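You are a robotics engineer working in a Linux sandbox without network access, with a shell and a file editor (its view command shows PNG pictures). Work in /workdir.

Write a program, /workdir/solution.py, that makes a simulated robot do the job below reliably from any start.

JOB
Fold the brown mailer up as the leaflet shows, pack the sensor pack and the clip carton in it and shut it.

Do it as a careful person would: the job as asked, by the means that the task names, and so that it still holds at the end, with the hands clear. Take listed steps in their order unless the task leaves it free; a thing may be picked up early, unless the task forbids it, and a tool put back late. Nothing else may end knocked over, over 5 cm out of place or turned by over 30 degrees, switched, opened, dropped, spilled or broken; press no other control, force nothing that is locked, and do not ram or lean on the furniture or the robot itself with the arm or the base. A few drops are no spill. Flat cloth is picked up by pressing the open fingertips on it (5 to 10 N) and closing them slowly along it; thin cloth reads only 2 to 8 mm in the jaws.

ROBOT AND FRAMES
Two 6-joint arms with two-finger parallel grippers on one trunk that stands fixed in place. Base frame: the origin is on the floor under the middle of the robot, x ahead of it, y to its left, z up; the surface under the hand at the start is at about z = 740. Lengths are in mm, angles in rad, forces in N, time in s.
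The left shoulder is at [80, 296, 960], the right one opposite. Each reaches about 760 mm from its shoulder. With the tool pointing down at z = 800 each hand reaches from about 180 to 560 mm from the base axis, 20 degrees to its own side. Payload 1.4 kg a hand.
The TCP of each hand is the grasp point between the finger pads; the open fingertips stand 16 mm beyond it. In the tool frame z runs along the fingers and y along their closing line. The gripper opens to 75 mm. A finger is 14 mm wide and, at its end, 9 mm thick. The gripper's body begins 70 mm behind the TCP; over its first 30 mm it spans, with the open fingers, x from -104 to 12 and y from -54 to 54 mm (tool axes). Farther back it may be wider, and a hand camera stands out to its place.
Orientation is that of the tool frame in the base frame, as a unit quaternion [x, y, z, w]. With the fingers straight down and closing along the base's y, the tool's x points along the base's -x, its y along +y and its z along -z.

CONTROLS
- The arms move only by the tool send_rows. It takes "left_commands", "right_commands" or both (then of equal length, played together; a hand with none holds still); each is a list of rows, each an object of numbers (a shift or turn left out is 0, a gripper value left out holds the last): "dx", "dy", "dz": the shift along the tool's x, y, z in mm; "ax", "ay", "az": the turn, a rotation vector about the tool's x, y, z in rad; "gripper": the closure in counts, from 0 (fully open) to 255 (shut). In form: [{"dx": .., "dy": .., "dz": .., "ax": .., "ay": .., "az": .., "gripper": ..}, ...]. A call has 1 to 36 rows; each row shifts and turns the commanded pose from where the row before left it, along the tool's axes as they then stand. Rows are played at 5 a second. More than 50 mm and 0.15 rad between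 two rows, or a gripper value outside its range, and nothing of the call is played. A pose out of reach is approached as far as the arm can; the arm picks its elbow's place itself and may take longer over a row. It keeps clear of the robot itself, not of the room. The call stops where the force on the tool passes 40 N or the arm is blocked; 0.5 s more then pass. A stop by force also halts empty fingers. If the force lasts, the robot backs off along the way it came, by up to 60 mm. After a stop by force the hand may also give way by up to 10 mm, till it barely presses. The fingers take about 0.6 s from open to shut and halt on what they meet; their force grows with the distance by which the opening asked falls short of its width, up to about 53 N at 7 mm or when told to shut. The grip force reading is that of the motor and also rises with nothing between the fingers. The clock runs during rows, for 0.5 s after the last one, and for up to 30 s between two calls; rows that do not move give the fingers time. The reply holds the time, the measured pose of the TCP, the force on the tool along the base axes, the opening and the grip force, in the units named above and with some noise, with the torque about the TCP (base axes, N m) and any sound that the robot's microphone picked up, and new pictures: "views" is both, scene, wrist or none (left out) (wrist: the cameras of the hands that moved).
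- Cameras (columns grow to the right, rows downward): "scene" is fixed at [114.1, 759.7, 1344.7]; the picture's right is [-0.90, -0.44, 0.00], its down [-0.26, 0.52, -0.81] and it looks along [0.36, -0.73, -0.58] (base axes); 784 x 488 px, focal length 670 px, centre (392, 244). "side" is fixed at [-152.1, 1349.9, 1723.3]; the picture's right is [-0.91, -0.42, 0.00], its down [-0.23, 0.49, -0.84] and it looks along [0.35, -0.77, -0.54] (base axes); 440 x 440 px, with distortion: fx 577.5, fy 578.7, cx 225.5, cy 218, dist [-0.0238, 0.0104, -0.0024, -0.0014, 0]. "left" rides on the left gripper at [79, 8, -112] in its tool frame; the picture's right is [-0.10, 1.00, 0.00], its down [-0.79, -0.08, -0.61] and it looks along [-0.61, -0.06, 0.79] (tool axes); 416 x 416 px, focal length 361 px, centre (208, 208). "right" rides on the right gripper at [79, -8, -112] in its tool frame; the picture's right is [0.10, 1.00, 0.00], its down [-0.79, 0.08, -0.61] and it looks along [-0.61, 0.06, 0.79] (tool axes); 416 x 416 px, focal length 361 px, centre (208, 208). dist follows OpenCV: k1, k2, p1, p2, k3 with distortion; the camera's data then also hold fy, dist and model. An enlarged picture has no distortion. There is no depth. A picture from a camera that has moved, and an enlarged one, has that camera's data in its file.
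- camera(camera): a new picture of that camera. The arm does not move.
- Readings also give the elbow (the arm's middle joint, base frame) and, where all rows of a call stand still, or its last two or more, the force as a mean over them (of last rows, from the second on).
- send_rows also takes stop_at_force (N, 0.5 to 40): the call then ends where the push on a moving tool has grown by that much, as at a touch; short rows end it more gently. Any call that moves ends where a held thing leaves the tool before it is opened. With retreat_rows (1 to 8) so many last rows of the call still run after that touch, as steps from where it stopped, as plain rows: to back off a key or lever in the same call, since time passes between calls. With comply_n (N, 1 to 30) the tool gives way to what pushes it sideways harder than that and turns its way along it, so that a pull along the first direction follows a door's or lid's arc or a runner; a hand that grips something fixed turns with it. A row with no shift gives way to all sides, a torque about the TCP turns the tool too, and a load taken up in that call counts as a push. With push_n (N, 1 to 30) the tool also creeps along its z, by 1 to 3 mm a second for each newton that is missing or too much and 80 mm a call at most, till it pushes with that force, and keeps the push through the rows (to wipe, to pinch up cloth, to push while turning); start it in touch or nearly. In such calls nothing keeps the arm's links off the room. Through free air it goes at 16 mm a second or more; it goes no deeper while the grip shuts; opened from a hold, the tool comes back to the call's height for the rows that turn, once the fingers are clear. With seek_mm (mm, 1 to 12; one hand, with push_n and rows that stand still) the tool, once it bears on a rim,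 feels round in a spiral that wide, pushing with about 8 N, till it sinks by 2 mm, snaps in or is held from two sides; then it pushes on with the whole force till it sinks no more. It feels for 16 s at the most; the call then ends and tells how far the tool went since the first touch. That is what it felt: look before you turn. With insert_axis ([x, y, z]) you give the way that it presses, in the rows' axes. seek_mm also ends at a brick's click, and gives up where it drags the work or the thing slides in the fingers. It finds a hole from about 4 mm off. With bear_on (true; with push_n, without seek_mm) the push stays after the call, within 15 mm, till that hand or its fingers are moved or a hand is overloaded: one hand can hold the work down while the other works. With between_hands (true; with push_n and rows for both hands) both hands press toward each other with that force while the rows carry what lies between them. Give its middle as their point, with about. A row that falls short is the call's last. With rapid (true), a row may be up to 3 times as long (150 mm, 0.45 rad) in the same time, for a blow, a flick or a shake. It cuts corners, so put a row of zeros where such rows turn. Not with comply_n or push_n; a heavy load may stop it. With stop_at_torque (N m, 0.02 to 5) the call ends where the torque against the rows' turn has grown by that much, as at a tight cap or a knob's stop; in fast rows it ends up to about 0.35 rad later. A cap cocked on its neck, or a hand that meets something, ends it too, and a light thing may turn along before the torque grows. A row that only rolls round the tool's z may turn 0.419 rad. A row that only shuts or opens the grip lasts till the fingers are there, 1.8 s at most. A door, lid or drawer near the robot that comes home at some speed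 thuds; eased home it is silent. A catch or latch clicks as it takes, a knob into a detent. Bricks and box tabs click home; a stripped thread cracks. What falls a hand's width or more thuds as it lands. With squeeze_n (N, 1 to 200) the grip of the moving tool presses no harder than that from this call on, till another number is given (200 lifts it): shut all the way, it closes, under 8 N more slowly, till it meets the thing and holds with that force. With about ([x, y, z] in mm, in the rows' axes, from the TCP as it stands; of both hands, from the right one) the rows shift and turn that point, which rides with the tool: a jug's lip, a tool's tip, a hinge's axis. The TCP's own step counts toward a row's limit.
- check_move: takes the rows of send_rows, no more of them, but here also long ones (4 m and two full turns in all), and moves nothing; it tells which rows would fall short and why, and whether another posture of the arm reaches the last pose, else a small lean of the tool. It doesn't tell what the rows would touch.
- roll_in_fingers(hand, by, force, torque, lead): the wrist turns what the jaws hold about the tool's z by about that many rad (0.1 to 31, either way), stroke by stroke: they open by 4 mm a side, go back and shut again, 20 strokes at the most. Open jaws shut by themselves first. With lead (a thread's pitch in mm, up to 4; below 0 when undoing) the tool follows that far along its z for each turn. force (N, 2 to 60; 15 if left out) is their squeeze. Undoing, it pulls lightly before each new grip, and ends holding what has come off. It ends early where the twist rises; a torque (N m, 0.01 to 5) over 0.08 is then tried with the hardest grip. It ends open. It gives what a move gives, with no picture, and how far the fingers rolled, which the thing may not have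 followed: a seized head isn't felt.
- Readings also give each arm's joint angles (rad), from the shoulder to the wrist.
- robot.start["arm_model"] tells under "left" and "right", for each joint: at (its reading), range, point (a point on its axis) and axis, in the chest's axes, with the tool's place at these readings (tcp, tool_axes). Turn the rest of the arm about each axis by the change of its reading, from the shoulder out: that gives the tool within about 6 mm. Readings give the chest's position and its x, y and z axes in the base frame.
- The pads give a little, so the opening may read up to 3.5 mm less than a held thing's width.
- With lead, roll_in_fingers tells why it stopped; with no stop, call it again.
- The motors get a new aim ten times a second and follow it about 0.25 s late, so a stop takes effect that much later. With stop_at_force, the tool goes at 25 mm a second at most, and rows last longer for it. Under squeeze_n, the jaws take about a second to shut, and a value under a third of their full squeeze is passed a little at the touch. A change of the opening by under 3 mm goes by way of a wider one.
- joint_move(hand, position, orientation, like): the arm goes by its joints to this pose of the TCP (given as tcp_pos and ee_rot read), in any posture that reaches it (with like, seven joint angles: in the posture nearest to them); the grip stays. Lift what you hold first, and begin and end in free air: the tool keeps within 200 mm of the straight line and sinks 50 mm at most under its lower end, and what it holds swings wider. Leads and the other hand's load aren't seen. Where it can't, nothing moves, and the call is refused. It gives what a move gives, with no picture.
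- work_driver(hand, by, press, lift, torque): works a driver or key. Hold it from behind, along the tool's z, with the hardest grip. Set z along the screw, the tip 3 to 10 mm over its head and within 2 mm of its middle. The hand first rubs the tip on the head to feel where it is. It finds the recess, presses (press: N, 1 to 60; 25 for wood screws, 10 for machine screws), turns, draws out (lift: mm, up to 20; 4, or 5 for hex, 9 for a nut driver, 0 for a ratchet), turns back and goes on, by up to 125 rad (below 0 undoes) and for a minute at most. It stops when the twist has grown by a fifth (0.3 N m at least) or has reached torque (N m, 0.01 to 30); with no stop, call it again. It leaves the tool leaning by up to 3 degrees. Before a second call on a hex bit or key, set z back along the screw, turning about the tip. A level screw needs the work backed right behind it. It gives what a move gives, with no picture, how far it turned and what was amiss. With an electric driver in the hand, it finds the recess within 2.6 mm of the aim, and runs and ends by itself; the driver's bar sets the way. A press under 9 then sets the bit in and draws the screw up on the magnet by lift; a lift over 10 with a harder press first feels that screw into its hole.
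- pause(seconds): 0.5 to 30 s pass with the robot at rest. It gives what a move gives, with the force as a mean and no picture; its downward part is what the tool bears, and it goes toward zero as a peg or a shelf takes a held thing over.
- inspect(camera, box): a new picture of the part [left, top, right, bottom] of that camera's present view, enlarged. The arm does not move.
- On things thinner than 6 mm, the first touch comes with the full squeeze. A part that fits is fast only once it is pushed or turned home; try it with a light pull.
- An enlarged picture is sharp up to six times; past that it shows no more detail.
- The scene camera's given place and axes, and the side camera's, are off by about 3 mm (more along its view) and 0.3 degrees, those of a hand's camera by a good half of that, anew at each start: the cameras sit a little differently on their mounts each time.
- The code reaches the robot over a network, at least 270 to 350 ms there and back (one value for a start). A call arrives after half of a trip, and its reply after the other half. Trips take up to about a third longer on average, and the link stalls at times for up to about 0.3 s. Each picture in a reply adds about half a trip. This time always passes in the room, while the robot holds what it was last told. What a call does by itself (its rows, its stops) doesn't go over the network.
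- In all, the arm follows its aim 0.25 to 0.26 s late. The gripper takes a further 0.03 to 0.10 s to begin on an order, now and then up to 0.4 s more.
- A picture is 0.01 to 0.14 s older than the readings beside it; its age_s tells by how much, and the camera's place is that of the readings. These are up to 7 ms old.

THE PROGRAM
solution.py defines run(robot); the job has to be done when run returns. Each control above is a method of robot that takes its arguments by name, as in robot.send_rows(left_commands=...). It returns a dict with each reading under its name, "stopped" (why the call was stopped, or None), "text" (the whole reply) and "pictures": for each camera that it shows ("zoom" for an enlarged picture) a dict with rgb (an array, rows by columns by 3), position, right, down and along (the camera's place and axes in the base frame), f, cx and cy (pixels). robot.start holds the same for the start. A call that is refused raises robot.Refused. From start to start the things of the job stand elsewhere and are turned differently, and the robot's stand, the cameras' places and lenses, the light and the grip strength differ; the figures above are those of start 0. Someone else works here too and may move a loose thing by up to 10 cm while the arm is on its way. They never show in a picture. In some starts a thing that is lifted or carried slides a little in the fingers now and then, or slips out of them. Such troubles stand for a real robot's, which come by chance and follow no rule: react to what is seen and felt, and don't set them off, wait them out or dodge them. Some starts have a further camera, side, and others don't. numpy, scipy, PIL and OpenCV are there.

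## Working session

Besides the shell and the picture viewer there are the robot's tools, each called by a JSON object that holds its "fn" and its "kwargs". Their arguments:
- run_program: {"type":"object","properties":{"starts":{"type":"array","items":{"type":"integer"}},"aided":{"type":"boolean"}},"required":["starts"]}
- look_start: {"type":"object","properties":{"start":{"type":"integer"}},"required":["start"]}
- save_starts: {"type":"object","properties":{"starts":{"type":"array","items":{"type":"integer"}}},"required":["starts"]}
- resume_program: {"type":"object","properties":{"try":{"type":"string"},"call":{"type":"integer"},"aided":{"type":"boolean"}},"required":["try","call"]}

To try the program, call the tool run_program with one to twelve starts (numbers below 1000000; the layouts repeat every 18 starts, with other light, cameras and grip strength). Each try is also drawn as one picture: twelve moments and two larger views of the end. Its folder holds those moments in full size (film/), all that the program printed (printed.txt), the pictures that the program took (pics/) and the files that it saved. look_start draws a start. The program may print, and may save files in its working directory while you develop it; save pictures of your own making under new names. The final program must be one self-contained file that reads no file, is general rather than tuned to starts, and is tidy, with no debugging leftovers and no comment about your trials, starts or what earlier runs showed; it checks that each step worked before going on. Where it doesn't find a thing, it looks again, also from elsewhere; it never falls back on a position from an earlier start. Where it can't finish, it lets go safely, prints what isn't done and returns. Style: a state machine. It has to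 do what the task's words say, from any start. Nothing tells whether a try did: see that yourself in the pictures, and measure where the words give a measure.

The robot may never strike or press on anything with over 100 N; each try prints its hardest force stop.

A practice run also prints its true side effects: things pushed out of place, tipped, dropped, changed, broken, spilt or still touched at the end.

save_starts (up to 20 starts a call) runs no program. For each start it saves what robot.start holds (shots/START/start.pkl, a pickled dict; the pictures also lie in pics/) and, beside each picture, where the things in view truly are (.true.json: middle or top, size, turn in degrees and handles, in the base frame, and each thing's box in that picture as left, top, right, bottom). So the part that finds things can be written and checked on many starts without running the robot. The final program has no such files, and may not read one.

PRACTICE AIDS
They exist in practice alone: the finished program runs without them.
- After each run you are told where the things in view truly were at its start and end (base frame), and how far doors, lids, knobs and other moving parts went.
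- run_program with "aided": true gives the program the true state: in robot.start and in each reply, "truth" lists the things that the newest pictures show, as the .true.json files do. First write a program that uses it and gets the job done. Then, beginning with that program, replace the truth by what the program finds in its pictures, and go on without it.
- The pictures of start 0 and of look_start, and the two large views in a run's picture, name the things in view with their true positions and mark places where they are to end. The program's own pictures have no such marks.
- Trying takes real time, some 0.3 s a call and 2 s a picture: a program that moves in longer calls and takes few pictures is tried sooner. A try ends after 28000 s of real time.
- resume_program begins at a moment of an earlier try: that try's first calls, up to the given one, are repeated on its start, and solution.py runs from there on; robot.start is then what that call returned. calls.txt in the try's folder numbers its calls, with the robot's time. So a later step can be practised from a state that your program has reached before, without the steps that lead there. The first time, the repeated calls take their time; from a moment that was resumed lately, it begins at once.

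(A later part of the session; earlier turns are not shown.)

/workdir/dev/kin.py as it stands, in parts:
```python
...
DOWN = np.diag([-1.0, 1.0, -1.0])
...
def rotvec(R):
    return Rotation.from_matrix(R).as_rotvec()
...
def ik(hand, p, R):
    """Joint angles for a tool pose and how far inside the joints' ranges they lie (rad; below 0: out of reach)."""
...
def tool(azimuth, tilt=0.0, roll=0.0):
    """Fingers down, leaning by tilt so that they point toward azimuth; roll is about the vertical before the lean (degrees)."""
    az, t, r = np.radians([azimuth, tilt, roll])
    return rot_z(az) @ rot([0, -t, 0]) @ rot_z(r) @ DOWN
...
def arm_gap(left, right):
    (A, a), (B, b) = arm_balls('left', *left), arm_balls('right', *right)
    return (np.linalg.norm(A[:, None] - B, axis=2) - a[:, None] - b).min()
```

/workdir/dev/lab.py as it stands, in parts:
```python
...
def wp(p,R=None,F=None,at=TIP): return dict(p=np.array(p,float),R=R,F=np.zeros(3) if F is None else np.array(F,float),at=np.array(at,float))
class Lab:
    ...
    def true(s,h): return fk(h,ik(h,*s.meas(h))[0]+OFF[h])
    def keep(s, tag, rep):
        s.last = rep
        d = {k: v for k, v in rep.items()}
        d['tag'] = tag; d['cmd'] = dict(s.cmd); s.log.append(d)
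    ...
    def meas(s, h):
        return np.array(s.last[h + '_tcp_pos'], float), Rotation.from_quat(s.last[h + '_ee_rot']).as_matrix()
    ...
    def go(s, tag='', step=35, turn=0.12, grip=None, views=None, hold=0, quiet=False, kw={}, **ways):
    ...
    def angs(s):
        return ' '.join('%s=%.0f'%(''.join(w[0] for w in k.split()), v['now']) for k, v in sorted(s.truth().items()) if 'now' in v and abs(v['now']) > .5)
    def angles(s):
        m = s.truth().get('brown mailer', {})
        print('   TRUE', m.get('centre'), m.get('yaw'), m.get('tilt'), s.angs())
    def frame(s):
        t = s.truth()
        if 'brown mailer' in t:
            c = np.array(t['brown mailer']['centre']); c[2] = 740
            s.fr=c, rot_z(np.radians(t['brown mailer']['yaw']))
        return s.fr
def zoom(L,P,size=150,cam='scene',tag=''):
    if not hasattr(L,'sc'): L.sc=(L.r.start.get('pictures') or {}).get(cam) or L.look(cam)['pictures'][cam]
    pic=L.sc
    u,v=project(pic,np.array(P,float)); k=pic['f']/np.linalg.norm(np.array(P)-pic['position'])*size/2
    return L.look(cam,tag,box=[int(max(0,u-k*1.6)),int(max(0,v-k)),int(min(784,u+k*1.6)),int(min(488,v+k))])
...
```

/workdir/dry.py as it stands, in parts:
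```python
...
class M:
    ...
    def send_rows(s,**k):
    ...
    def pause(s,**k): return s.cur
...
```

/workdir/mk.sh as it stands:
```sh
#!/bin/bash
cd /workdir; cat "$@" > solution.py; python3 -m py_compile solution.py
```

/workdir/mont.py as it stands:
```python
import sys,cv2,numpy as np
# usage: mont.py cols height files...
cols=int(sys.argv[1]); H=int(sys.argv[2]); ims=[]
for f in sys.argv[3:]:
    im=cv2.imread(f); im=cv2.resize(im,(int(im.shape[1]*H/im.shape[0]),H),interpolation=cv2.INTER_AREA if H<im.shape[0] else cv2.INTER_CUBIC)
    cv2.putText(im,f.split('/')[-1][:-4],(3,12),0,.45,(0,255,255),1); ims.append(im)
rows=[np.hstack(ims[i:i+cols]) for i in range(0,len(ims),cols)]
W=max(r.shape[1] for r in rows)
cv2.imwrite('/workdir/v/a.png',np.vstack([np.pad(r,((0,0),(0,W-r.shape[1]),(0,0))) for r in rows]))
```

```bash
cd /workdir && python3 - <<'E'
import pickle,collections,re
d,t=pickle.load(open('runs/014_start5/guard.pkl','rb'))
c=collections.Counter(re.sub(r'[-\d.]+','#',x[1])[:260] for x in d)
for k,v in c.most_common(8): print(v,k)
c=collections.Counter(re.sub(r'[-\d.]+','#',x[1])[:260] for x in t)
for k,v in c.most_common(8): print(v,k)
for x in t[:36]: print(x[0][0][0][1:],x[1][:150].replace('\n',' '))
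E
```

```text
375 every row is in reach
8 left hand would fall short: row #, #, #, #, #, #, #, #, #, #, #, #, #, #, #, #, #, #, #, #, #, #, #, #, #, #, #, #, #, #, #, #, # (row #: the arm would meet the robot's body; short by # mm and # rad; no clear posture reaches the last pose from here; it does wi
5 left hand would fall short: row #, #, #, #, #, #, #, #, #, #, #, #, #, #, #, #, #, #, #, #, #, #, #, #, #, #, #, #, #, #, #, #, # (row #: the arm would meet the robot's body; short by # mm and # rad; another posture of the arm reaches the last pose)
5 right hand would fall short: row #, #, #, #, #, #, #, #, #, #, #, #, #, #, #, #, #, #, #, #, #, #, #, #, #, #, #, #, #, #, #, #, # (row #: the arm would meet the robot's body; short by # mm and # rad; no clear posture reaches the last pose from here; it does w
1 left hand would fall short: row #, # (row #: the arm would meet the robot's body; short by # mm and # rad; another posture of the arm reaches the last pose)
right hand would fall short: row #, #, #, #, #, #, #, #, #, #, #, #, #, #, #, #, #, #, #, #, #, #, #, #
1 left hand would fall short: row #, #, #, #, #, #, #, #, #, #, #, #, #, #, #, #, #, #, #, #, #, #, #, #, #, #, #, #, #, #, #, #, # (row #: the arm would meet the robot's body; short by # mm and # rad; no clear posture reaches the last pose from here)
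1 left hand would fall short: row #, #, #, #, #, #, #, #, #, #, #, #, #, #, #, #, #, #, #, #, #, #, #, #, #, # (row #: the arm would meet the robot's body; short by # mm and # rad; no clear posture reaches the last pose from here; it does with the tool turned by
1 left hand would fall short: row #, #, #, #, #, #, #, #, #, #, #, #, #, #, #, #, #, #, #, #, #, #, #, #, #, #, #, #, #, # (row #: the arm would meet the robot's body; short by # mm and # rad; no clear posture reaches the last pose from here; it does with the to
13 left hand would fall short: row #, #, #, #, #, #, #, #, #, #, #, #, #, #, #, #, # (row #: the arm would meet the robot's body; short by # mm and # rad; no clear posture reaches the last pose from here)
12 every row is in reach
3 left hand would fall short: row #, #, #, #, #, #, #, #, #, #, #, #, #, #, #, #, #, #, #, #, #, # (row #: the arm would meet the robot's body; short by # mm and # rad; no clear posture reaches the last pose from here)
3 left hand would fall short: row #, #, #, #, #, #, #, #, #, #, #, #, #, #, #, # (row #: the arm would meet the robot's body; short by # mm and # rad; no clear posture reaches the last pose from here)
2 left hand would fall short: row #, # (row #: the arm would meet the robot's body; short by # mm and # rad; no clear posture reaches the last pose from here; it does with the tool turned by [#, #, #] rad about the base axes)
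1 left hand would fall short: row #, #, #, #, #, # (row #: the arm would meet the robot's body; short by # mm and # rad; no clear posture reaches the last pose from here)
1 left hand would fall short: row #, #, #, #, #, #, #, #, # (row #: the arm would meet the robot's body; short by # mm and # rad; no clear posture reaches the last pose from here)
1 left hand would fall short: row #, #, #, #, #, #, #, #, #, #, #, #, #, # (row #: the arm would meet the robot's body; short by # mm and # rad; another posture of the arm reaches the last pose)
[  0. 770.] left hand would fall short: row 13, 14, 15, 16, 17, 18, 19, 20, 21, 22, 23, 24, 25, 26, 27, 28, 29 (row 13: the arm would meet the robot's body; short
[  0. 770.] left hand would fall short: row 13, 14, 15, 16, 17, 18, 19, 20, 21, 22, 23, 24, 25, 26, 27, 28, 29 (row 13: the arm would meet the robot's body; short
[  0. 770.] left hand would fall short: row 8, 9, 10, 11, 12, 13, 14, 15, 16, 17, 18, 19, 20, 21, 22, 23, 24, 25, 26, 27, 28, 29 (row 8: the arm would meet the ro
[  0. 820.] left hand would fall short: row 14, 15, 16, 17, 18, 19, 20, 21, 22, 23, 24, 25, 26, 27, 28, 29 (row 14: the arm would meet the robot's body; short by 
[  0. 820.] left hand would fall short: row 13, 14, 15, 16, 17, 18, 19, 20, 21, 22, 23, 24, 25, 26, 27, 28, 29 (row 13: the arm would meet the robot's body; short
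[  0. 820.] left hand would fall short: row 13, 14, 15, 16, 17, 18, 19, 20, 21, 22, 23, 24, 25, 26, 27, 28, 29 (row 13: the arm would meet the robot's body; short
[  0. 880.] every row is in reach
[  0. 880.] every row is in reach
[  0. 880.] every row is in reach
[  0. 950.] every row is in reach
[  0. 950.] every row is in reach
[  0. 950.] every row is in reach
[100. 770.] left hand would fall short: row 13, 14, 15, 16, 17, 18, 19, 20, 21, 22, 23, 24, 25, 26, 27, 28, 29 (row 13: the arm would meet the robot's body; short
[100. 770.] left hand would fall short: row 13, 14, 15, 16, 17, 18, 19, 20, 21, 22, 23, 24, 25, 26, 27, 28, 29 (row 13: the arm would meet the robot's body; short
[100. 770.] left hand would fall short: row 8, 9, 10, 11, 12, 13, 14, 15, 16, 17, 18, 19, 20, 21, 22, 23, 24, 25, 26, 27, 28, 29 (row 8: the arm would meet the ro
[100. 820.] left hand would fall short: row 14, 15, 16, 17, 18, 19, 20, 21, 22, 23, 24, 25, 26, 27, 28, 29 (row 14: the arm would meet the robot's body; short by 
[100. 820.] left hand would fall short: row 13, 14, 15, 16, 17, 18, 19, 20, 21, 22, 23, 24, 25, 26, 27, 28, 29 (row 13: the arm would meet the robot's body; short
[100. 820.] left hand would fall short: row 13, 14, 15, 16, 17, 18, 19, 20, 21, 22, 23, 24, 25, 26, 27, 28, 29 (row 13: the arm would meet the robot's body; short
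[100. 880.] every row is in reach
[100. 880.] every row is in reach
[100. 880.] every row is in reach
[100. 950.] every row is in reach
[100. 950.] left hand would fall short: row 28, 29 (row 28: the arm would meet the robot's body; short by 5.0 mm and 0.0 rad; no clear posture reaches the last po
[100. 950.] every row is in reach
[200. 770.] left hand would fall short: row 13, 14, 15, 16, 17, 18, 19, 20, 21, 22, 23, 24, 25, 26, 27, 28, 29 (row 13: the arm would meet the robot's body; short
[200. 770.] left hand would fall short: row 13, 14, 15, 16, 17, 18, 19, 20, 21, 22, 23, 24, 25, 26, 27, 28, 29 (row 13: the arm would meet the robot's body; short
[200. 770.] left hand would fall short: row 8, 9, 10, 11, 12, 13, 14, 15, 16, 17, 18, 19, 20, 21, 22, 23, 24, 25, 26, 27, 28, 29 (row 8: the arm would meet the ro
[200. 820.] left hand would fall short: row 14, 15, 16, 17, 18, 19, 20, 21, 22, 23, 24, 25, 26, 27, 28, 29 (row 14: the arm would meet the robot's body; short by 
[200. 820.] left hand would fall short: row 13, 14, 15, 16, 17, 18, 19, 20, 21, 22, 23, 24, 25, 26, 27, 28, 29 (row 13: the arm would meet the robot's body; short
[200. 820.] left hand would fall short: row 13, 14, 15, 16, 17, 18, 19, 20, 21, 22, 23, 24, 25, 26, 27, 28, 29 (row 13: the arm would meet the robot's body; short
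[200. 880.] left hand would fall short: row 24, 25, 26, 27, 28, 29 (row 24: the arm would meet the robot's body; short by 8.0 mm and 0.0 rad; no clear posture rea
[200. 880.] left hand would fall short: row 21, 22, 23, 24, 25, 26, 27, 28, 29 (row 21: the arm would meet the robot's body; short by 10.0 mm and 0.0 rad; no clea
[200. 880.] left hand would fall short: row 13, 14, 15, 16, 17, 18, 19, 20, 21, 22, 23, 24, 25, 26, 27, 28, 29 (row 13: the arm would meet the robot's body; short
[200. 950.] every row is in reach
[200. 950.] left hand would fall short: row 28, 29 (row 28: the arm would meet the robot's body; short by 6.0 mm and 0.0 rad; no clear posture reaches the last po
[200. 950.] left hand would fall short: row 16, 17, 18, 19, 20, 21, 22, 23, 24, 25, 26, 27, 28, 29 (row 16: the arm would meet the robot's body; short by 8.0 mm a
```

View /workdir/start0/pics/000_scene.png

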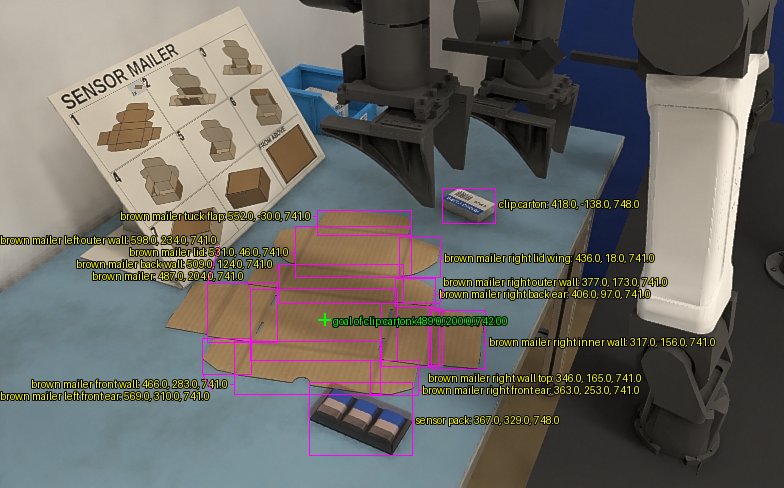

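```bash
cd /workdir && cat dev/e4.py; cat runs/010_start5/printed.txt | cut -c1-220 | tail -30; python3 - <<'E'
import json,glob
for s in range(18):
    th={}
    for f in glob.glob(f'shots/{s}/pics/*.true.json'):
        for t in json.load(open(f))['things']: th[t['name']]=t
    m=th.get('brown mailer',{})
    print(s,m.get('centre'),m.get('yaw'),[ (th[k]['centre'],th[k]['yaw']) if k in th else None for k in ('sensor pack','clip carton')])
print(json.dumps(th['brown mailer front wall'])); print(json.dumps(th['brown mailer']))
E
```

```text
def exp(L):
    c,Rm=L.frame(); W=lambda x,y,z: c+Rm@[x,y,z]; yaw=np.degrees(np.arctan2(Rm[1,0],Rm[0,0]))
    Rl=tool(45,25)
    L.go('h',right=wp(W(20,0,40),Rl),grip=255,quiet=True)
    L.go('h',right=[wp(W(20,0,2)),wp(W(20,0,2),F=[0,0,-10])],step=10,hold=1)
    for tilt,g,roll in [(4,0,90),(10,0,90),(0,255,90),(-8,255,90)]:
        R=tool(yaw,tilt,roll)
        at=(0,(0 if g else 37.5)*(-np.sign(R[2,1])),16)
        A=lambda x,z,fx=0,fz=0: wp(W(-x,0,z),R,Rm@[fx,0,fz],at)
        L.go('a',left=A(220,40),grip=g,quiet=True)
        L.go('a',left=[A(220,0),A(220,0,0,-2)],step=6,hold=1)
        L.go('s',left=[A(205,0,0,-2),A(205,0,4,-2)],step=3)
        zoom(L,W(-190,0,10),70)
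        L.go('u',left=[A(205,0,3),A(204,8,3)],step=2)
        L.go('u',left=A(200,25,3),step=3)
        zoom(L,W(-190,0,10),70)
        L.go('b',left=[A(230,25),A(230,50)],step=15)
        c,Rm=L.frame()
h r tip [20.2 -4.1 -0.8] err [ 0.2 -4.1 -2.8] F [ 0.1 -1.5 10.9] gap 0.0   
a l tip [-222.8   -1.4   -2.2] err [-2.8 -1.4 -2.2] F [-0.4 -0.2  3.1] gap 74.9   
s l tip [-210.6   -1.3   -2. ] err [-5.6 -1.3 -2. ] F [-6.2 -0.9  0. ] gap 74.9   
u l tip [-210.2   -0.9    8. ] err [-6.2 -0.9  0. ] F [-4.4  0.7  0.3] gap 74.9   liw=3 low=2 lwt=3
u l tip [-178.6   10.1   28.8] err [21.4 10.1  3.8] F [-0.1  0.4 -1.8] gap 74.9   
b l tip [-228.7    1.4   52.3] err [1.3 1.4 2.3] F [ 1.6  1.2 -1.9] gap 74.9   
a l tip [-224.2   -2.2   -1.4] err [-4.2 -2.2 -1.4] F [-0.2 -0.2  3.2] gap 74.8   
s l tip [-210.6   -2.2   -1.2] err [-5.6 -2.2 -1.2] F [-6.8 -0.4  1.8] gap 74.9   
u l tip [-187.1    7.7   12.5] err [16.9  7.7  4.5] F [ 2.2  1.2 -1.8] gap 74.9   liw=1 lwt=1
u l tip [-179.3   10.5   29.6] err [20.7 10.5  4.6] F [ 0.1 -0.5 -2.4] gap 74.9   liw=1 lwt=1
b l tip [-230.6   -1.4   50.2] err [-0.6 -1.4  0.2] F [ 1.4  0.8 -2.5] gap 74.9   liw=1 lwt=1
a l tip [-223.9   -3.2   -2.9] err [-3.9 -3.2 -2.9] F [-1.2 -0.6  1.7] gap 0.0   liw=1 lwt=1
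s l tip [-218.4   -1.3   -2.5] err [-13.4  -1.3  -2.5] F [-8.1 -1.6  2.8] gap 0.0   liw=1 lwt=1
u l tip [-216.6   -0.9    8.8] err [-12.6  -0.9   0.8] F [-4.8  0.4 -0.1] gap 0.0   liw=6 lwt=6
u l tip [-209.9   -0.1   26.4] err [-9.9 -0.1  1.4] F [-3.7 -0.2 -0.8] gap 0.0   liw=16 lwt=15
b l tip [-232.2    2.1   50.5] err [-2.2  2.1  0.5] F [ 0.1  0.7 -1.8] gap 0.0   liw=2 lwt=2
a l tip [-222.1   -2.1   -1.8] err [-2.1 -2.1 -1.8] F [ 0.3 -0.3  4.5] gap 0.0   liw=2 lwt=1
s l tip [-217.8   -1.6   -1. ] err [-12.8  -1.6  -1. ] F [-6.2  0.3  0.6] gap 0.0   liw=2 lwt=1
u l tip [-218.2   -1.3    9.5] err [-13.2  -1.7   1.5] F [-5.7  0.8  0.7] gap 0.0   liw=7 lwt=6
u l tip [-210.4   -0.7   27.8] err [-9.5 -1.   2.8] F [-4.   1.   0.5] gap 0.0   liw=17 lwt=16
b l tip [-235.     3.3   51. ] err [-4.  3.  1.] F [ 0.1  0.5 -0.2] gap 0.0   liw=4 lwt=3
0 [487.0, 204.0, 741.0] -165.0 [([367.0, 329.0, 748.0], 179.0), ([418.0, -138.0, 748.0], -17.0)]
1 [537.0, -11.0, 741.0] 106.0 [([510.0, 335.0, 748.0], 54.0), ([343.0, -330.0, 748.0], 5.0)]
2 [440.0, 150.0, 741.0] -114.0 [([463.0, 444.0, 748.0], 76.0), ([571.0, -158.0, 748.0], -128.0)]
3 [380.0, -37.0, 741.0] -27.0 [([286.0, 257.0, 748.0], -133.0), ([476.0, -292.0, 748.0], -150.0)]
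4 [412.0, 8.0, 741.0] -53.0 [([380.0, 341.0, 748.0], -115.0), ([348.0, -199.0, 748.0], 160.0)]
5 [372.0, -50.0, 741.0] -70.0 [([329.0, 347.0, 748.0], -22.0), ([328.0, -361.0, 748.0], -117.0)]
6 [476.0, 142.0, 741.0] -163.0 [([477.0, 492.0, 748.0], 60.0), ([556.0, -193.0, 748.0], -28.0)]
7 [340.0, 151.0, 741.0] -169.0 [([365.0, 351.0, 748.0], -118.0), ([319.0, -220.0, 748.0], -115.0)]
8 [467.0, 21.0, 741.0] 70.0 [([490.0, 407.0, 748.0], -137.0), ([410.0, -259.0, 748.0], -167.0)]
9 [396.0, -50.0, 741.0] -159.0 [([300.0, 172.0, 748.0], -24.0), ([319.0, -425.0, 748.0], -141.0)]
10 [301.0, -117.0, 741.0] -141.0 [([283.0, 207.0, 748.0], 130.0), ([253.0, -397.0, 748.0], -94.0)]
11 [470.0, 210.0, 741.0] 110.0 [([510.0, 458.0, 748.0], 139.0), ([485.0, -260.0, 748.0], -100.0)]
12 [343.0, 117.0, 741.0] -140.0 [([293.0, 345.0, 748.0], 77.0), ([546.0, -271.0, 748.0], -59.0)]
13 [481.0, -60.0, 741.0] 11.0 [([446.0, 373.0, 748.0], -16.0), ([400.0, -306.0, 748.0], -127.0)]
14 [503.0, 77.0, 741.0] -158.0 [([426.0, 360.0, 748.0], -101.0), ([430.0, -294.0, 748.0], 168.0)]
15 [326.0, 162.0, 741.0] -106.0 [([505.0, 366.0, 748.0], -17.0), ([350.0, -263.0, 748.0], -56.0)]
16 [325.0, 67.0, 741.0] -59.0 [([532.0, 208.0, 750.0], -51.0), ([479.0, -207.0, 748.0], -144.0)]
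17 [387.0, 68.0, 741.0] -149.0 [([382.0, 270.0, 748.0], -12.0), ([284.0, -147.0, 748.0], -23.0)]
{"name": "brown mailer front wall", "centre": [344.0, 138.0, 741.0], "moves": "turns", "axis": [0.85, 0.52, 0.0], "pivot": [359.0, 114.0, 741.0], "now": 0.0, "shut_open": [90.0, 0.0], "box": [88, 25, 239, 185]}
{"name": "brown mailer", "centre": [387.0, 68.0, 741.0], "size": [171.0, 107.0, 2.0], "yaw": -149.0, "tilt": 0, "foot_top_z": [740.0, 742.0], "box": [17, 65, 200, 231]}
```

```bash
cd /workdir
cat > dev/e7.py <<'E'
def exp(L):
    c,Rm=L.frame(); W=lambda x,y,z: c+Rm@[x,y,z]; yaw=np.degrees(np.arctan2(Rm[1,0],Rm[0,0]))
    L.go('h',right=wp(W(65,0,40),tool(75,50)),grip=255,quiet=True)
    L.go('h',right=[wp(W(65,0,4)),wp(W(65,0,4),F=[0,0,-10])],step=10,hold=1,quiet=True)
    R=tool(yaw,-8,90); at=(0,8.5*np.sign(R[:,1]@Rm[:,0]),16)
    A=lambda x,z,fx=0,fz=0: wp(W(-x,0,z),R,Rm@[fx,0,fz],at)
    def g(t,w,step=4,hold=0):
        L.go(t,left=w,step=step,hold=hold,quiet=True); p,Rr=L.true('left'); print(t,((p+Rr@at-c)@Rm)[[0,2]],(np.array(L.last['left_ft_force'])@Rm)[[0,2]],L.angs())
    L.go('a',left=A(215,40),grip=255,quiet=True)
    L.go('a',left=[A(215,0),A(215,0,0,-2)],step=6,hold=1,quiet=True)
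    g('s',[A(205,0,0,-2),A(205,0,4,-2)],3)
    g('u',[A(205,0,3),A(204,8,3)],2)
    g('u',A(200,25,3),3)
    g('u',A(190,38,3),3)
    g('u',A(175,45,2),3)
    g('u',A(165,40,1),3)
    g('p',A(150,35),3); zoom(L,W(-130,0,30),170)
    g('r',A(200,35),8,2)
    for x,z in [(130,35),(110,35),(95,35),(85,35),(75,35),(62,30)]:
        g('p',A(x,z),5,1)
        if x in (110,62): zoom(L,W(-100,0,30),170)
        g('r',A(x+60,z),8,2)
    L.keep('p',L.r.pause(seconds=20)); L.angles(); zoom(L,W(-100,0,30),170)
E
./mk.sh dev/kin.py dev/model.py dev/lab.py dev/e7.py && python3 dry.py 5
```

```text
dry ok
```

{"fn": "run_program", "kwargs": {"starts": [5], "aided": true}}

```text
start 5: the program ran to its end; ended at 91 s after 29 calls; force stops 0; side effects: sb box is still touched; picture: runs/015_start5/film.png
truly, at the start (base frame, mm): brown mailer middle [372.0, -50.0, 741.0], turned -70.0 degrees; sensor pack middle [329.0, 347.0, 748.0], turned -22.0 degrees; brown mailer inside top [375.0, -49.0, 742.0], turned -70.0 degrees; clip carton middle [328.0, -361.0, 748.0], turned -117.0 degrees; brown mailer left inner wall middle [310.0, 116.0, 741.0], turned to 0.0 degrees (shut 90.0, open 0.0); brown mailer left wall top middle [321.0, 87.0, 741.0], turned to 0.0 degrees (shut 90.0, open 0.0); brown mailer right front ear middle [333.0, -178.0, 741.0], turned to -0.0 degrees (shut 90.0, open 0.0); brown mailer left outer wall middle [332.0, 58.0, 741.0], turned to -0.0 degrees (shut 90.0, open 0.0); brown mailer right outer wall middle [411.0, -158.0, 741.0], turned to -0.0 degrees (shut 90.0, open 0.0); brown mailer right wall top middle [422.0, -187.0, 741.0], turned to 0.0 degrees (shut 90.0, open 0.0); brown mailer right inner wall middle [433.0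, -216.0, 741.0], turned to 0.0 degrees (shut 90.0, open 0.0); brown mailer left back ear middle [410.0, 78.0, 741.0], turned to 0.0 degrees (shut 90.0, open 0.0); brown mailer left front ear middle [259.0, 22.0, 741.0], turned to -0.0 degrees (shut 90.0, open 0.0); brown mailer front wall middle [294.0, -79.0, 741.0], turned to 0.0 degrees (shut 90.0, open 0.0); brown mailer right back ear middle [484.0, -122.0, 741.0], turned to 0.0 degrees (shut 90.0, open 0.0); brown mailer left lid wing middle [492.0, 100.0, 741.0], turned to 0.0 degrees (shut 90.0, open 0.0)
truly, at the end (base frame, mm): brown mailer middle [372.0, -50.0, 741.0], turned -70.0 degrees; sensor pack middle [329.0, 347.0, 748.0], turned -22.0 degrees; brown mailer inside top [375.0, -49.0, 742.0], turned -70.0 degrees; clip carton middle [328.0, -361.0, 748.0], turned -117.0 degrees; brown mailer right outer wall middle [412.0, -158.0, 741.0], turned to 0.0 degrees (shut 90.0, open 0.0); brown mailer left outer wall middle [332.0, 57.0, 741.0], turned to -0.0 degrees (shut 90.0, open 0.0); brown mailer left wall top middle [321.0, 87.0, 741.0], turned to 4.4 degrees (shut 90.0, open 0.0); brown mailer left inner wall middle [312.0, 111.0, 758.0], turned to 30.4 degrees (shut 90.0, open 0.0); brown mailer right wall top middle [422.0, -188.0, 741.0], turned to -0.0 degrees (shut 90.0, open 0.0); brown mailer right back ear middle [485.0, -122.0, 741.0], turned to 0.0 degrees (shut 90.0, open 0.0); brown mailer left back ear middle [410.0, 78.0, 741.0], turned to -0.0 degrees (shut 90.0, open 0.0); brown mailer left front ear middle [259.0, 22.0, 741.0], turned to -0.0 degrees (shut 90.0, open 0.0); brown mailer right front ear middle [333.0, -179.0, 741.0], turned to 0.0 degrees (shut 90.0, open 0.0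); brown mailer back wall middle [449.0, -22.0, 741.0], turned to 0.0 degrees (shut 90.0, open 0.0); brown mailer right inner wall middle [433.0, -216.0, 741.0], turned to -0.0 degrees (shut 90.0, open 0.0); brown mailer front wall middle [295.0, -79.0, 741.0], turned to 0.0 degrees (shut 90.0, open 0.0)
truly, parts that move: brown mailer left inner wall turns from 90 (shut) to 0 (open) degrees: 0 at the start, 0 to 60.3 on the way, 30.4 at the end; brown mailer left wall top turns from 90 (shut) to 0 (open) degrees: 0 at the start, 0 to 16.7 on the way, 4.4 at the end; brown mailer right front ear turns from 90 (shut) to 0 (open) degrees: -0 at the start, -0 to -0 on the way, 0 at the end; brown mailer left outer wall turns from 90 (shut) to 0 (open) degrees: -0 at the start, -0.2 to 1.1 on the way, -0 at the end; brown mailer right outer wall turns from 90 (shut) to 0 (open) degrees: -0 at the start, -0 to -0 on the way, 0 at the end; brown mailer right wall top turns from 90 (shut) to 0 (open) degrees: 0 at the start, 0 to 0 on the way, -0 at the end; brown mailer right inner wall turns from 90 (shut) to 0 (open) degrees: 0 at the start, 0 to 0 on the way, -0 at the end; brown mailer left back ear turns from 90 (shut) to 0 (open) degrees: 0 at the start, 0 to 0 on the way, -0 at the end
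s [-209.8   -2.1] [-2.2  0.2] 
u [-209.7    7.8] [-4.9  0.4] liw=4 lwt=4
u [-204.    26.4] [-1.7 -2.2] liw=13 low=1 lwt=13
u [-192.    40.9] [-3.  1.] liw=31 lwt=17
u [-177.2   49.6] [-2.8  3.4] liw=50 lwt=15
u [-176.6   49. ] [-6.5  5.7] liw=57 lwt=9
p [-175.6   48.3] [-4.8  8.5] liw=60 lwt=6
r [-203.9   35. ] [1.1 0.5] liw=30 lwt=4
p [-130.3   35.4] [-2.8  0.2] liw=30 lwt=4
r [-192.5   35. ] [ 1.4 -0.2] liw=30 lwt=4
p [-110.1   35.6] [-1.1  0.3] liw=30 lwt=4
r [-171.2   35.5] [0.8 0.5] liw=30 lwt=4
p [-94.9  35.5] [-2.   0.3] liw=30 lwt=4
r [-155.8   36.7] [-0.2  0.5] liw=30 lwt=4
p [-84.3  36. ] [-1.8  0.9] liw=30 lwt=4
r [-145.7   36.7] [ 0.9 -0.9] liw=30 lwt=4
p [-73.2  36.8] [-2.5  0.2] liw=30 lwt=4
r [-135.2   36. ] [ 1.3 -0.2] liw=30 lwt=4
p [-60.4  31.7] [-2.6  0.4] liw=30 lwt=4
r [-122.    30.6] [ 2. -1.] liw=30 lwt=4
   TRUE [372.0, -50.0, 741.0] -70.0 0 liw=30 lwt=4
```

```bash
cd /workdir && cat > dev/e7.py <<'E'
def exp(L):
    c,Rm=L.frame(); W=lambda x,y,z: c+Rm@[x,y,z]; yaw=np.degrees(np.arctan2(Rm[1,0],Rm[0,0]))
    L.go('h',right=wp(W(65,0,40),tool(75,50)),grip=255,quiet=True)
    L.go('h',right=[wp(W(65,0,4)),wp(W(65,0,4),F=[0,0,-10])],step=10,hold=1,quiet=True)
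    R=tool(yaw,-8,90); at=(0,8.5*np.sign(R[:,1]@Rm[:,0]),16)
    A=lambda x,z,fx=0,fz=0: wp(W(-x,0,z),R,Rm@[fx,0,fz],at)
    def C(th,r,f=0):
        t=np.radians(th); return A(148+r*np.cos(t),r*np.sin(t),f*np.cos(t),-f*np.sin(t)*0)
    def g(t,w,step=4,hold=0):
        L.go(t,left=w,step=step,hold=hold,quiet=True); p,Rr=L.true('left'); print(t,((p+Rr@at-c)@Rm)[[0,2]],(np.array(L.last['left_ft_force'])@Rm)[[0,2]],L.angs())
    L.go('a',left=A(215,40),grip=255,quiet=True)
    L.go('a',left=[A(215,0),A(215,0,0,-2)],step=6,hold=1,quiet=True)
    g('s',[A(205,0,0,-2),A(205,0,4,-2)],3)
    g('u',[A(205,0,3),A(204,8,3)],2)
    g('u',C(25,57,3),3)
    g('u',C(42,57,3),3)
    g('u',C(60,57,3),3)
    g('u',C(72,57,2),3)
    g('u',C(80,50,0),3)
    g('p',C(85,35),3); zoom(L,W(-140,0,30),170)
    g('r',A(205,20),8,2)
    for th in [100,115,130,145,160]:
        g('p',[A(165,25),C(90,35),C((90+th)/2,35),C(th,35)],5,1)
        if th in (130,160): zoom(L,W(-140,0,30),170)
        g('r',[C((90+th)/2,35),C(90,35),A(195,20)],8,2)
    for k in (2,8,30): L.keep('p',L.r.pause(seconds=k)); L.angles()
E
./mk.sh dev/kin.py dev/model.py dev/lab.py dev/e7.py && python3 dry.py 5
```

```text
dry ok
```

{"fn": "run_program", "kwargs": {"starts": [5], "aided": true}}

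```text
start 5: the program ran to its end; ended at 112 s after 29 calls; force stops 0; side effects: sb box is still touched; picture: runs/016_start5/film.png
truly, at the start (base frame, mm): brown mailer middle [372.0, -50.0, 741.0], turned -70.0 degrees; sensor pack middle [329.0, 347.0, 748.0], turned -22.0 degrees; brown mailer inside top [375.0, -49.0, 742.0], turned -70.0 degrees; clip carton middle [328.0, -361.0, 748.0], turned -117.0 degrees; brown mailer left inner wall middle [310.0, 116.0, 741.0], turned to 0.0 degrees (shut 90.0, open 0.0); brown mailer left wall top middle [321.0, 87.0, 741.0], turned to 0.0 degrees (shut 90.0, open 0.0); brown mailer right front ear middle [333.0, -178.0, 741.0], turned to -0.0 degrees (shut 90.0, open 0.0); brown mailer left outer wall middle [332.0, 58.0, 741.0], turned to -0.0 degrees (shut 90.0, open 0.0); brown mailer right outer wall middle [411.0, -158.0, 741.0], turned to -0.0 degrees (shut 90.0, open 0.0); brown mailer right wall top middle [422.0, -187.0, 741.0], turned to 0.0 degrees (shut 90.0, open 0.0); brown mailer right inner wall middle [433.0, -216.0, 741.0], turned to 0.0 degrees (shut 90.0, open 0.0); brown mailer left back ear middle [410.0, 78.0, 741.0], turned to 0.0 degrees (shut 90.0, open 0.0); brown mailer left front ear middle [259.0, 22.0, 741.0], turned to -0.0 degrees (shut 90.0, open 0.0); brown mailer front wall middle [294.0, -79.0, 741.0], turned to 0.0 degrees (shut 90.0, open 0.0); brown mailer right back ear middle [484.0, -122.0, 741.0], turned to 0.0 degrees (shut 90.0, open 0.0); brown mailer left lid wing middle [492.0, 100.0, 741.0], turned to 0.0 degrees (shut 90.0, open 0.0)
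truly, at the end (base frame, mm): brown mailer middle [372.0, -50.0, 741.0], turned -70.0 degrees; sensor pack middle [329.0, 347.0, 748.0], turned -22.0 degrees; brown mailer inside top [375.0, -49.0, 742.0], turned -70.0 degrees; clip carton middle [328.0, -361.0, 748.0], turned -117.0 degrees; brown mailer left inner wall middle [311.0, 114.0, 752.0], turned to 19.4 degrees (shut 90.0, open 0.0); brown mailer right outer wall middle [411.0, -158.0, 741.0], turned to 0.0 degrees (shut 90.0, open 0.0); brown mailer left wall top middle [321.0, 87.0, 741.0], turned to 3.2 degrees (shut 90.0, open 0.0); brown mailer right wall top middle [422.0, -188.0, 741.0], turned to -0.0 degrees (shut 90.0, open 0.0); brown mailer right back ear middle [484.0, -122.0, 741.0], turned to 0.0 degrees (shut 90.0, open 0.0); brown mailer left outer wall middle [332.0, 58.0, 741.0], turned to -0.0 degrees (shut 90.0, open 0.0); brown mailer right front ear middle [333.0, -179.0, 741.0], turned to 0.0 degrees (shut 90.0, open 0.0); brown mailer back wall middle [449.0, -22.0, 741.0], turned to 0.0 degrees (shut 90.0, open 0.0); brown mailer right inner wall middle [433.0, -216.0, 741.0], turned to -0.0 degrees (shut 90.0, open 0.0); brown mailer front wall middle [295.0, -79.0, 741.0], turned to 0.0 degrees (shut 90.0, open 0.0); brown mailer left back ear middle [410.0, 78.0, 741.0], turned to -0.0 degrees (shut 90.0, open 0.0); brown mailer left front ear middle [259.0, 22.0, 741.0], turned to -0.0 degrees (shut 90.0, open 0.0)
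truly, parts that move: brown mailer left inner wall turns from 90 (shut) to 0 (open) degrees: 0 at the start, 0 to 49.3 on the way, 19.4 at the end; brown mailer left wall top turns from 90 (shut) to 0 (open) degrees: 0 at the start, 0 to 17.6 on the way, 3.2 at the end; brown mailer right front ear turns from 90 (shut) to 0 (open) degrees: -0 at the start, -0 to -0 on the way, 0 at the end; brown mailer left outer wall turns from 90 (shut) to 0 (open) degrees: -0 at the start, -0 to 0.4 on the way, -0 at the end; brown mailer right outer wall turns from 90 (shut) to 0 (open) degrees: -0 at the start, -0 to -0 on the way, 0 at the end; brown mailer right wall top turns from 90 (shut) to 0 (open) degrees: 0 at the start, 0 to 0 on the way, -0 at the end; brown mailer right inner wall turns from 90 (shut) to 0 (open) degrees: 0 at the start, 0 to 0 on the way, -0 at the end; brown mailer left back ear turns from 90 (shut) to 0 (open) degrees: 0 at the start, 0 to 0 on the way, -0 at the end
s [-209.9   -1.7] [-6.1  0.6] 
u [-209.9    7.5] [-4.5  0.3] liw=4 lwt=4
u [-203.8   25.4] [-6.3 -0.3] liw=14 lwt=14
u [-192.1   41.4] [-2.1  0.5] liw=30 lwt=18
u [-176.2   50.9] [-1.9  1.2] liw=49 lwt=18
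u [-161.3   54.5] [0.8 1. ] liw=24 lwt=4
u [-157.1   49.7] [-3.1  0.4] liw=24 lwt=4
p [-150.8   35.6] [-1.2  0.9] liw=24 lwt=4
r [-205.7   20.3] [ 0.1 -0.1] liw=19 lwt=3
p [-141.4   34.5] [-1.2  0. ] liw=19 lwt=3
r [-196.1   20.7] [ 0.8 -0.8] liw=19 lwt=3
p [-131.2   32.9] [-0.  -0.3] liw=19 lwt=3
r [-195.    20.7] [0.8 0. ] liw=19 lwt=3
p [-125.1   27.2] [-0.2  0.1] liw=19 lwt=3
r [-195.    21.5] [ 0.2 -0.4] liw=19 lwt=3
p [-118.3   21.1] [-2.3  0.1] liw=19 lwt=3
r [-195.5   21.9] [ 0.6 -0.7] liw=19 lwt=3
p [-114.7   12.7] [-0.7 -0.3] liw=19 lwt=3
r [-195.7   21. ] [ 0.8 -0.1] liw=19 lwt=3
   TRUE [372.0, -50.0, 741.0] -70.0 0 liw=19 lwt=3
   TRUE [372.0, -50.0, 741.0] -70.0 0 liw=19 lwt=3
   TRUE [372.0, -50.0, 741.0] -70.0 0 liw=19 lwt=3
```

```bash
cd /workdir && cat > dev/e7.py <<'E'
def exp(L):
    c,Rm=L.frame(); W=lambda x,y,z: c+Rm@[x,y,z]; yaw=np.degrees(np.arctan2(Rm[1,0],Rm[0,0]))
    L.go('h',right=wp(W(70,0,40),tool(75,50)),grip=255,quiet=True)
    L.go('h',right=[wp(W(70,0,4)),wp(W(70,0,4),F=[0,0,-10])],step=10,hold=1,quiet=True)
    R=tool(yaw,-8,90); at=(0,8.5*np.sign(R[:,1]@Rm[:,0]),16)
    A=lambda x,z,fx=0,fz=0: wp(W(-x,0,z),R,Rm@[fx,0,fz],at)
    def C(th,r,f=0):
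        t=np.radians(th); return A(148+r*np.cos(t),r*np.sin(t),f*np.cos(t),-f*np.sin(t)*0)
    def g(t,w,step=4,hold=0):
        L.go(t,left=w,step=step,hold=hold,quiet=True); p,Rr=L.true('left'); print(t,((p+Rr@at-c)@Rm)[[0,2]],(np.array(L.last['left_ft_force'])@Rm)[[0,2]],L.angs())
    L.go('a',left=A(215,40),grip=255,quiet=True)
    L.go('a',left=[A(215,0),A(215,0,0,-2)],step=6,hold=1,quiet=True)
    g('s',[A(205,0,0,-2),A(205,0,4,-2)],3)
    g('u',[A(205,0,3),A(204,8,3),C(25,57,3),C(42,57,3),C(54,57,3)],3)
    g('r',A(230,48),8,2)
    R=tool(yaw,40,90)
    g('a',A(225,18),8,2)
    g('p',A(195,18),4); zoom(L,W(-160,0,30),170)
    g('p',A(175,24),4)
    g('p',A(160,30),4)
    g('p',C(90,35),4); zoom(L,W(-140,0,30),170)
    g('r',A(205,20),8,2)
    for th in [105,120,135,150,165]:
        if th>120: R=tool(yaw,10,90)
        g('p',[A(165,25),C(90,35),C((90+th)/2,35),C(th,35)],5,1)
        if th in (135,165): zoom(L,W(-140,0,30),170)
        g('r',[C((90+th)/2,35),C(90,35),A(195,20)],8,2)
    for k in (2,8,30): L.keep('p',L.r.pause(seconds=k)); L.angles()
E
./mk.sh dev/kin.py dev/model.py dev/lab.py dev/e7.py && python3 dry.py 5
```

```text
dry ok
```

{"fn": "run_program", "kwargs": {"starts": [5], "aided": true}}

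```text
start 5: the program ran to its end; ended at 118 s after 30 calls; force stops 0; side effects: sb box is still touched; picture: runs/017_start5/film.png
truly, at the start (base frame, mm): brown mailer middle [372.0, -50.0, 741.0], turned -70.0 degrees; sensor pack middle [329.0, 347.0, 748.0], turned -22.0 degrees; brown mailer inside top [375.0, -49.0, 742.0], turned -70.0 degrees; clip carton middle [328.0, -361.0, 748.0], turned -117.0 degrees; brown mailer left inner wall middle [310.0, 116.0, 741.0], turned to 0.0 degrees (shut 90.0, open 0.0); brown mailer left wall top middle [321.0, 87.0, 741.0], turned to 0.0 degrees (shut 90.0, open 0.0); brown mailer right front ear middle [333.0, -178.0, 741.0], turned to -0.0 degrees (shut 90.0, open 0.0); brown mailer left outer wall middle [332.0, 58.0, 741.0], turned to -0.0 degrees (shut 90.0, open 0.0); brown mailer right outer wall middle [411.0, -158.0, 741.0], turned to -0.0 degrees (shut 90.0, open 0.0); brown mailer right wall top middle [422.0, -187.0, 741.0], turned to 0.0 degrees (shut 90.0, open 0.0); brown mailer right inner wall middle [433.0, -216.0, 741.0], turned to 0.0 degrees (shut 90.0, open 0.0); brown mailer left back ear middle [410.0, 78.0, 741.0], turned to 0.0 degrees (shut 90.0, open 0.0); brown mailer left front ear middle [259.0, 22.0, 741.0], turned to -0.0 degrees (shut 90.0, open 0.0); brown mailer front wall middle [294.0, -79.0, 741.0], turned to 0.0 degrees (shut 90.0, open 0.0); brown mailer right back ear middle [484.0, -122.0, 741.0], turned to 0.0 degrees (shut 90.0, open 0.0); brown mailer left lid wing middle [492.0, 100.0, 741.0], turned to 0.0 degrees (shut 90.0, open 0.0)
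truly, at the end (base frame, mm): brown mailer middle [380.0, -70.0, 741.0], turned -68.0 degrees; sensor pack middle [329.0, 347.0, 748.0], turned -22.0 degrees; brown mailer inside top [383.0, -68.0, 742.0], turned -68.0 degrees; clip carton middle [328.0, -361.0, 748.0], turned -117.0 degrees; brown mailer right outer wall middle [423.0, -177.0, 741.0], turned to 0.0 degrees (shut 90.0, open 0.0); brown mailer left inner wall middle [322.0, 73.0, 773.0], turned to 4.8 degrees (shut 90.0, open 0.0); brown mailer left wall top middle [325.0, 64.0, 744.0], turned to 66.7 degrees (shut 90.0, open 0.0); brown mailer right back ear middle [495.0, -139.0, 741.0], turned to 0.1 degrees (shut 90.0, open 0.0); brown mailer right wall top middle [434.0, -206.0, 741.0], turned to -0.0 degrees (shut 90.0, open 0.0); brown mailer back wall middle [456.0, -39.0, 741.0], turned to 0.0 degrees (shut 90.0, open 0.0); brown mailer right front ear middle [345.0, -199.0, 741.0], turned to 0.0 degrees (shut 90.0, open 0.0); brown mailer front wall middle [304.0, -101.0, 741.0], turned to 0.1 degrees (shut 90.0, open 0.0); brown mailer left outer wall middle [337.0, 37.0, 741.0], turned to 0.7 degrees (shut 90.0, open 0.0); brown mailer right inner wall middle [446.0, -234.0, 741.0], turned to -0.0 degrees (shut 90.0, open 0.0); brown mailer left back ear middle [415.0, 59.0, 741.0], turned to 0.0 degrees (shut 90.0, open 0.0); brown mailer left front ear middle [265.0, -1.0, 741.0], turned to -0.0 degrees (shut 90.0, open 0.0)
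truly, parts that move: brown mailer left inner wall turns from 90 (shut) to 0 (open) degrees: 0 at the start, 0 to 16.8 on the way, 4.8 at the end; brown mailer left wall top turns from 90 (shut) to 0 (open) degrees: 0 at the start, 0 to 128 on the way, 66.7 at the end; brown mailer right front ear turns from 90 (shut) to 0 (open) degrees: -0 at the start, -0 to -0 on the way, 0 at the end; brown mailer left outer wall turns from 90 (shut) to 0 (open) degrees: -0 at the start, -0.2 to 1.2 on the way, 0.7 at the end; brown mailer right outer wall turns from 90 (shut) to 0 (open) degrees: -0 at the start, -0 to -0 on the way, 0 at the end; brown mailer right wall top turns from 90 (shut) to 0 (open) degrees: 0 at the start, 0 to 0 on the way, -0 at the end; brown mailer right inner wall turns from 90 (shut) to 0 (open) degrees: 0 at the start, 0 to 0 on the way, -0 at the end; brown mailer left back ear turns from 90 (shut) to 0 (open) degrees: 0 at the start, 0 to 0 on the way, 0 at the end
s [-209.9   -2.7] [-6.6  1.4] 
u [-179.5   51.2] [-1.9  0.7] liw=17 lwt=46
r [-230.6   48.5] [0.3 0.8] liw=2 lwt=18
a [-227.3   17.6] [0.9 1. ] liw=2 lwt=18
p [-199.9   15.5] [-4.5  2. ] liw=5 lwt=20
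p [-195.2   13.1] [-9.5  3.7] liw=4 lwt=18
p [-184.9   17.3] [-11.6   3.3] liw=6 lwt=21
p [-171.9   24.4] [-12.9   7.5] liw=10 lwt=26
r [-206.8   18. ] [-0.6  1.1] liw=4 low=1 lwt=20
p [-144.    29.6] [-2.6  0.6] liw=15 low=1 lwt=50
r [-196.6   18.8] [1.1 0.6] liw=4 low=1 lwt=22
p [-132.9   30. ] [-2.1  1.2] liw=15 lwt=72
r [-195.9   18.7] [0.1 0.8] liw=5 low=1 lwt=34
p [-126.1   26.8] [-1.8  2. ] liw=13 lwt=86
r [-195.5   20. ] [ 0.9 -1.3] liw=5 low=1 lwt=44
p [-120.5   19.9] [-1.1  3.3] liw=12 lwt=103
r [-197.1   20.6] [ 0.6 -0.3] liw=5 low=1 lwt=51
p [-114.2   12.6] [-0.9  2.6] liw=12 lwt=128
r [-196.8   20.6] [ 0.2 -0.1] liw=5 low=1 lwt=67
   TRUE [380.0, -70.0, 741.0] -68.0 0 liw=5 low=1 lwt=67
   TRUE [380.0, -70.0, 741.0] -68.0 0 liw=5 low=1 lwt=67
   TRUE [380.0, -70.0, 741.0] -68.0 0 liw=5 low=1 lwt=67
```

```bash
cd /workdir
ls runs/017_start5/pics; python3 mont.py 2 400 $(ls runs/017_start5/pics/*zoom*.png | head -4)
```

```text
000_left.json
000_left.png
000_right.json
000_right.png
000_scene.json
000_scene.png
000_side.json
000_side.png
013_zoom.json
013_zoom.png
019_zoom.json
019_zoom.png
029_zoom.json
029_zoom.png
036_zoom.json
036_zoom.png
```

View /workdir/v/a.png

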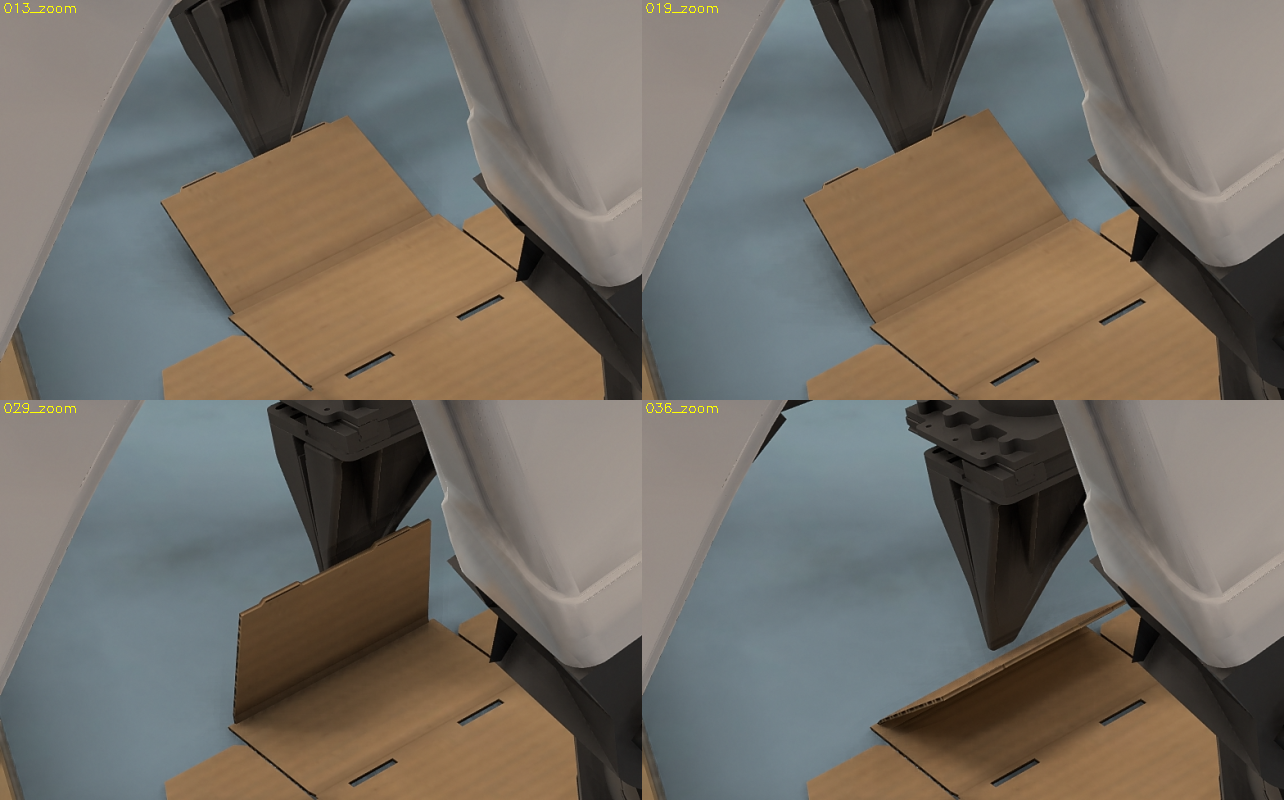

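```bash
cd /workdir && cat > dev/e6.py <<'E'
import re
def exp(L):
    rng=np.random.default_rng(2)
    def jm(h,p,R):
        L.keep('j',L.r.joint_move(hand=h,position=list(map(float,p)),orientation=Rotation.from_matrix(R).as_quat().tolist())); L.cmd[h]=(np.array(p,float),R)
    jm('left',[300,420,950.],DOWN)
    L.r.send_rows(left_commands=[dict(gripper=255)],right_commands=[dict(gripper=255)])
    def rows(h,poses):
        p,R=L.cmd[h]; out=[]
        for p1,R1 in poses:
            out.append(dict(zip(('dx','dy','dz','ax','ay','az'),map(float,np.r_[R.T@(p1-p),rotvec(R.T@R1)])))); p,R=p1,R1
        return out
    data=[]
    for k in range(20):
        while True:
            pr=np.array([rng.uniform(320,430),rng.uniform(-60,20),rng.uniform(800,850)]); Rr=tool(rng.uniform(20,120),rng.uniform(0,60),rng.uniform(-110,110))
            if ik('right',pr,Rr)[1]>.15: break
        try: jm('right',pr,Rr)
        except Exception as e: print(e); continue
        mr=L.meas('right'); n=0
        while n<30:
            P=pr+[rng.uniform(-70,70),0,rng.uniform(-20,60)]; Rl=tool(-rng.uniform(10,130),rng.uniform(-15,60),rng.uniform(-110,110))
            pose=lambda y:(P+[0,y,0],Rl)
            ys=[y for y in np.arange(320,-40,-6.) if arm_gap(pose(y),mr)<60]
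            if not ys: continue
            ys=ys[0]-3*np.arange(34)
            if min(ik('left',*pose(y))[1] for y in (ys[0]+80,ys[0],ys[-1]))<.08: continue
            yy=np.r_[ys[0]+80,ys]; n+=1
            t=L.r.check_move(left_commands=rows('left',[pose(y) for y in yy]))['text']
            data.append(([pose(y) for y in yy],mr,(pr,Rr),t))
    pickle.dump(data,open('guard.pkl','wb'))
E
./mk.sh dev/kin.py dev/model.py dev/lab.py dev/e6.py
```

```text
(no output)
```

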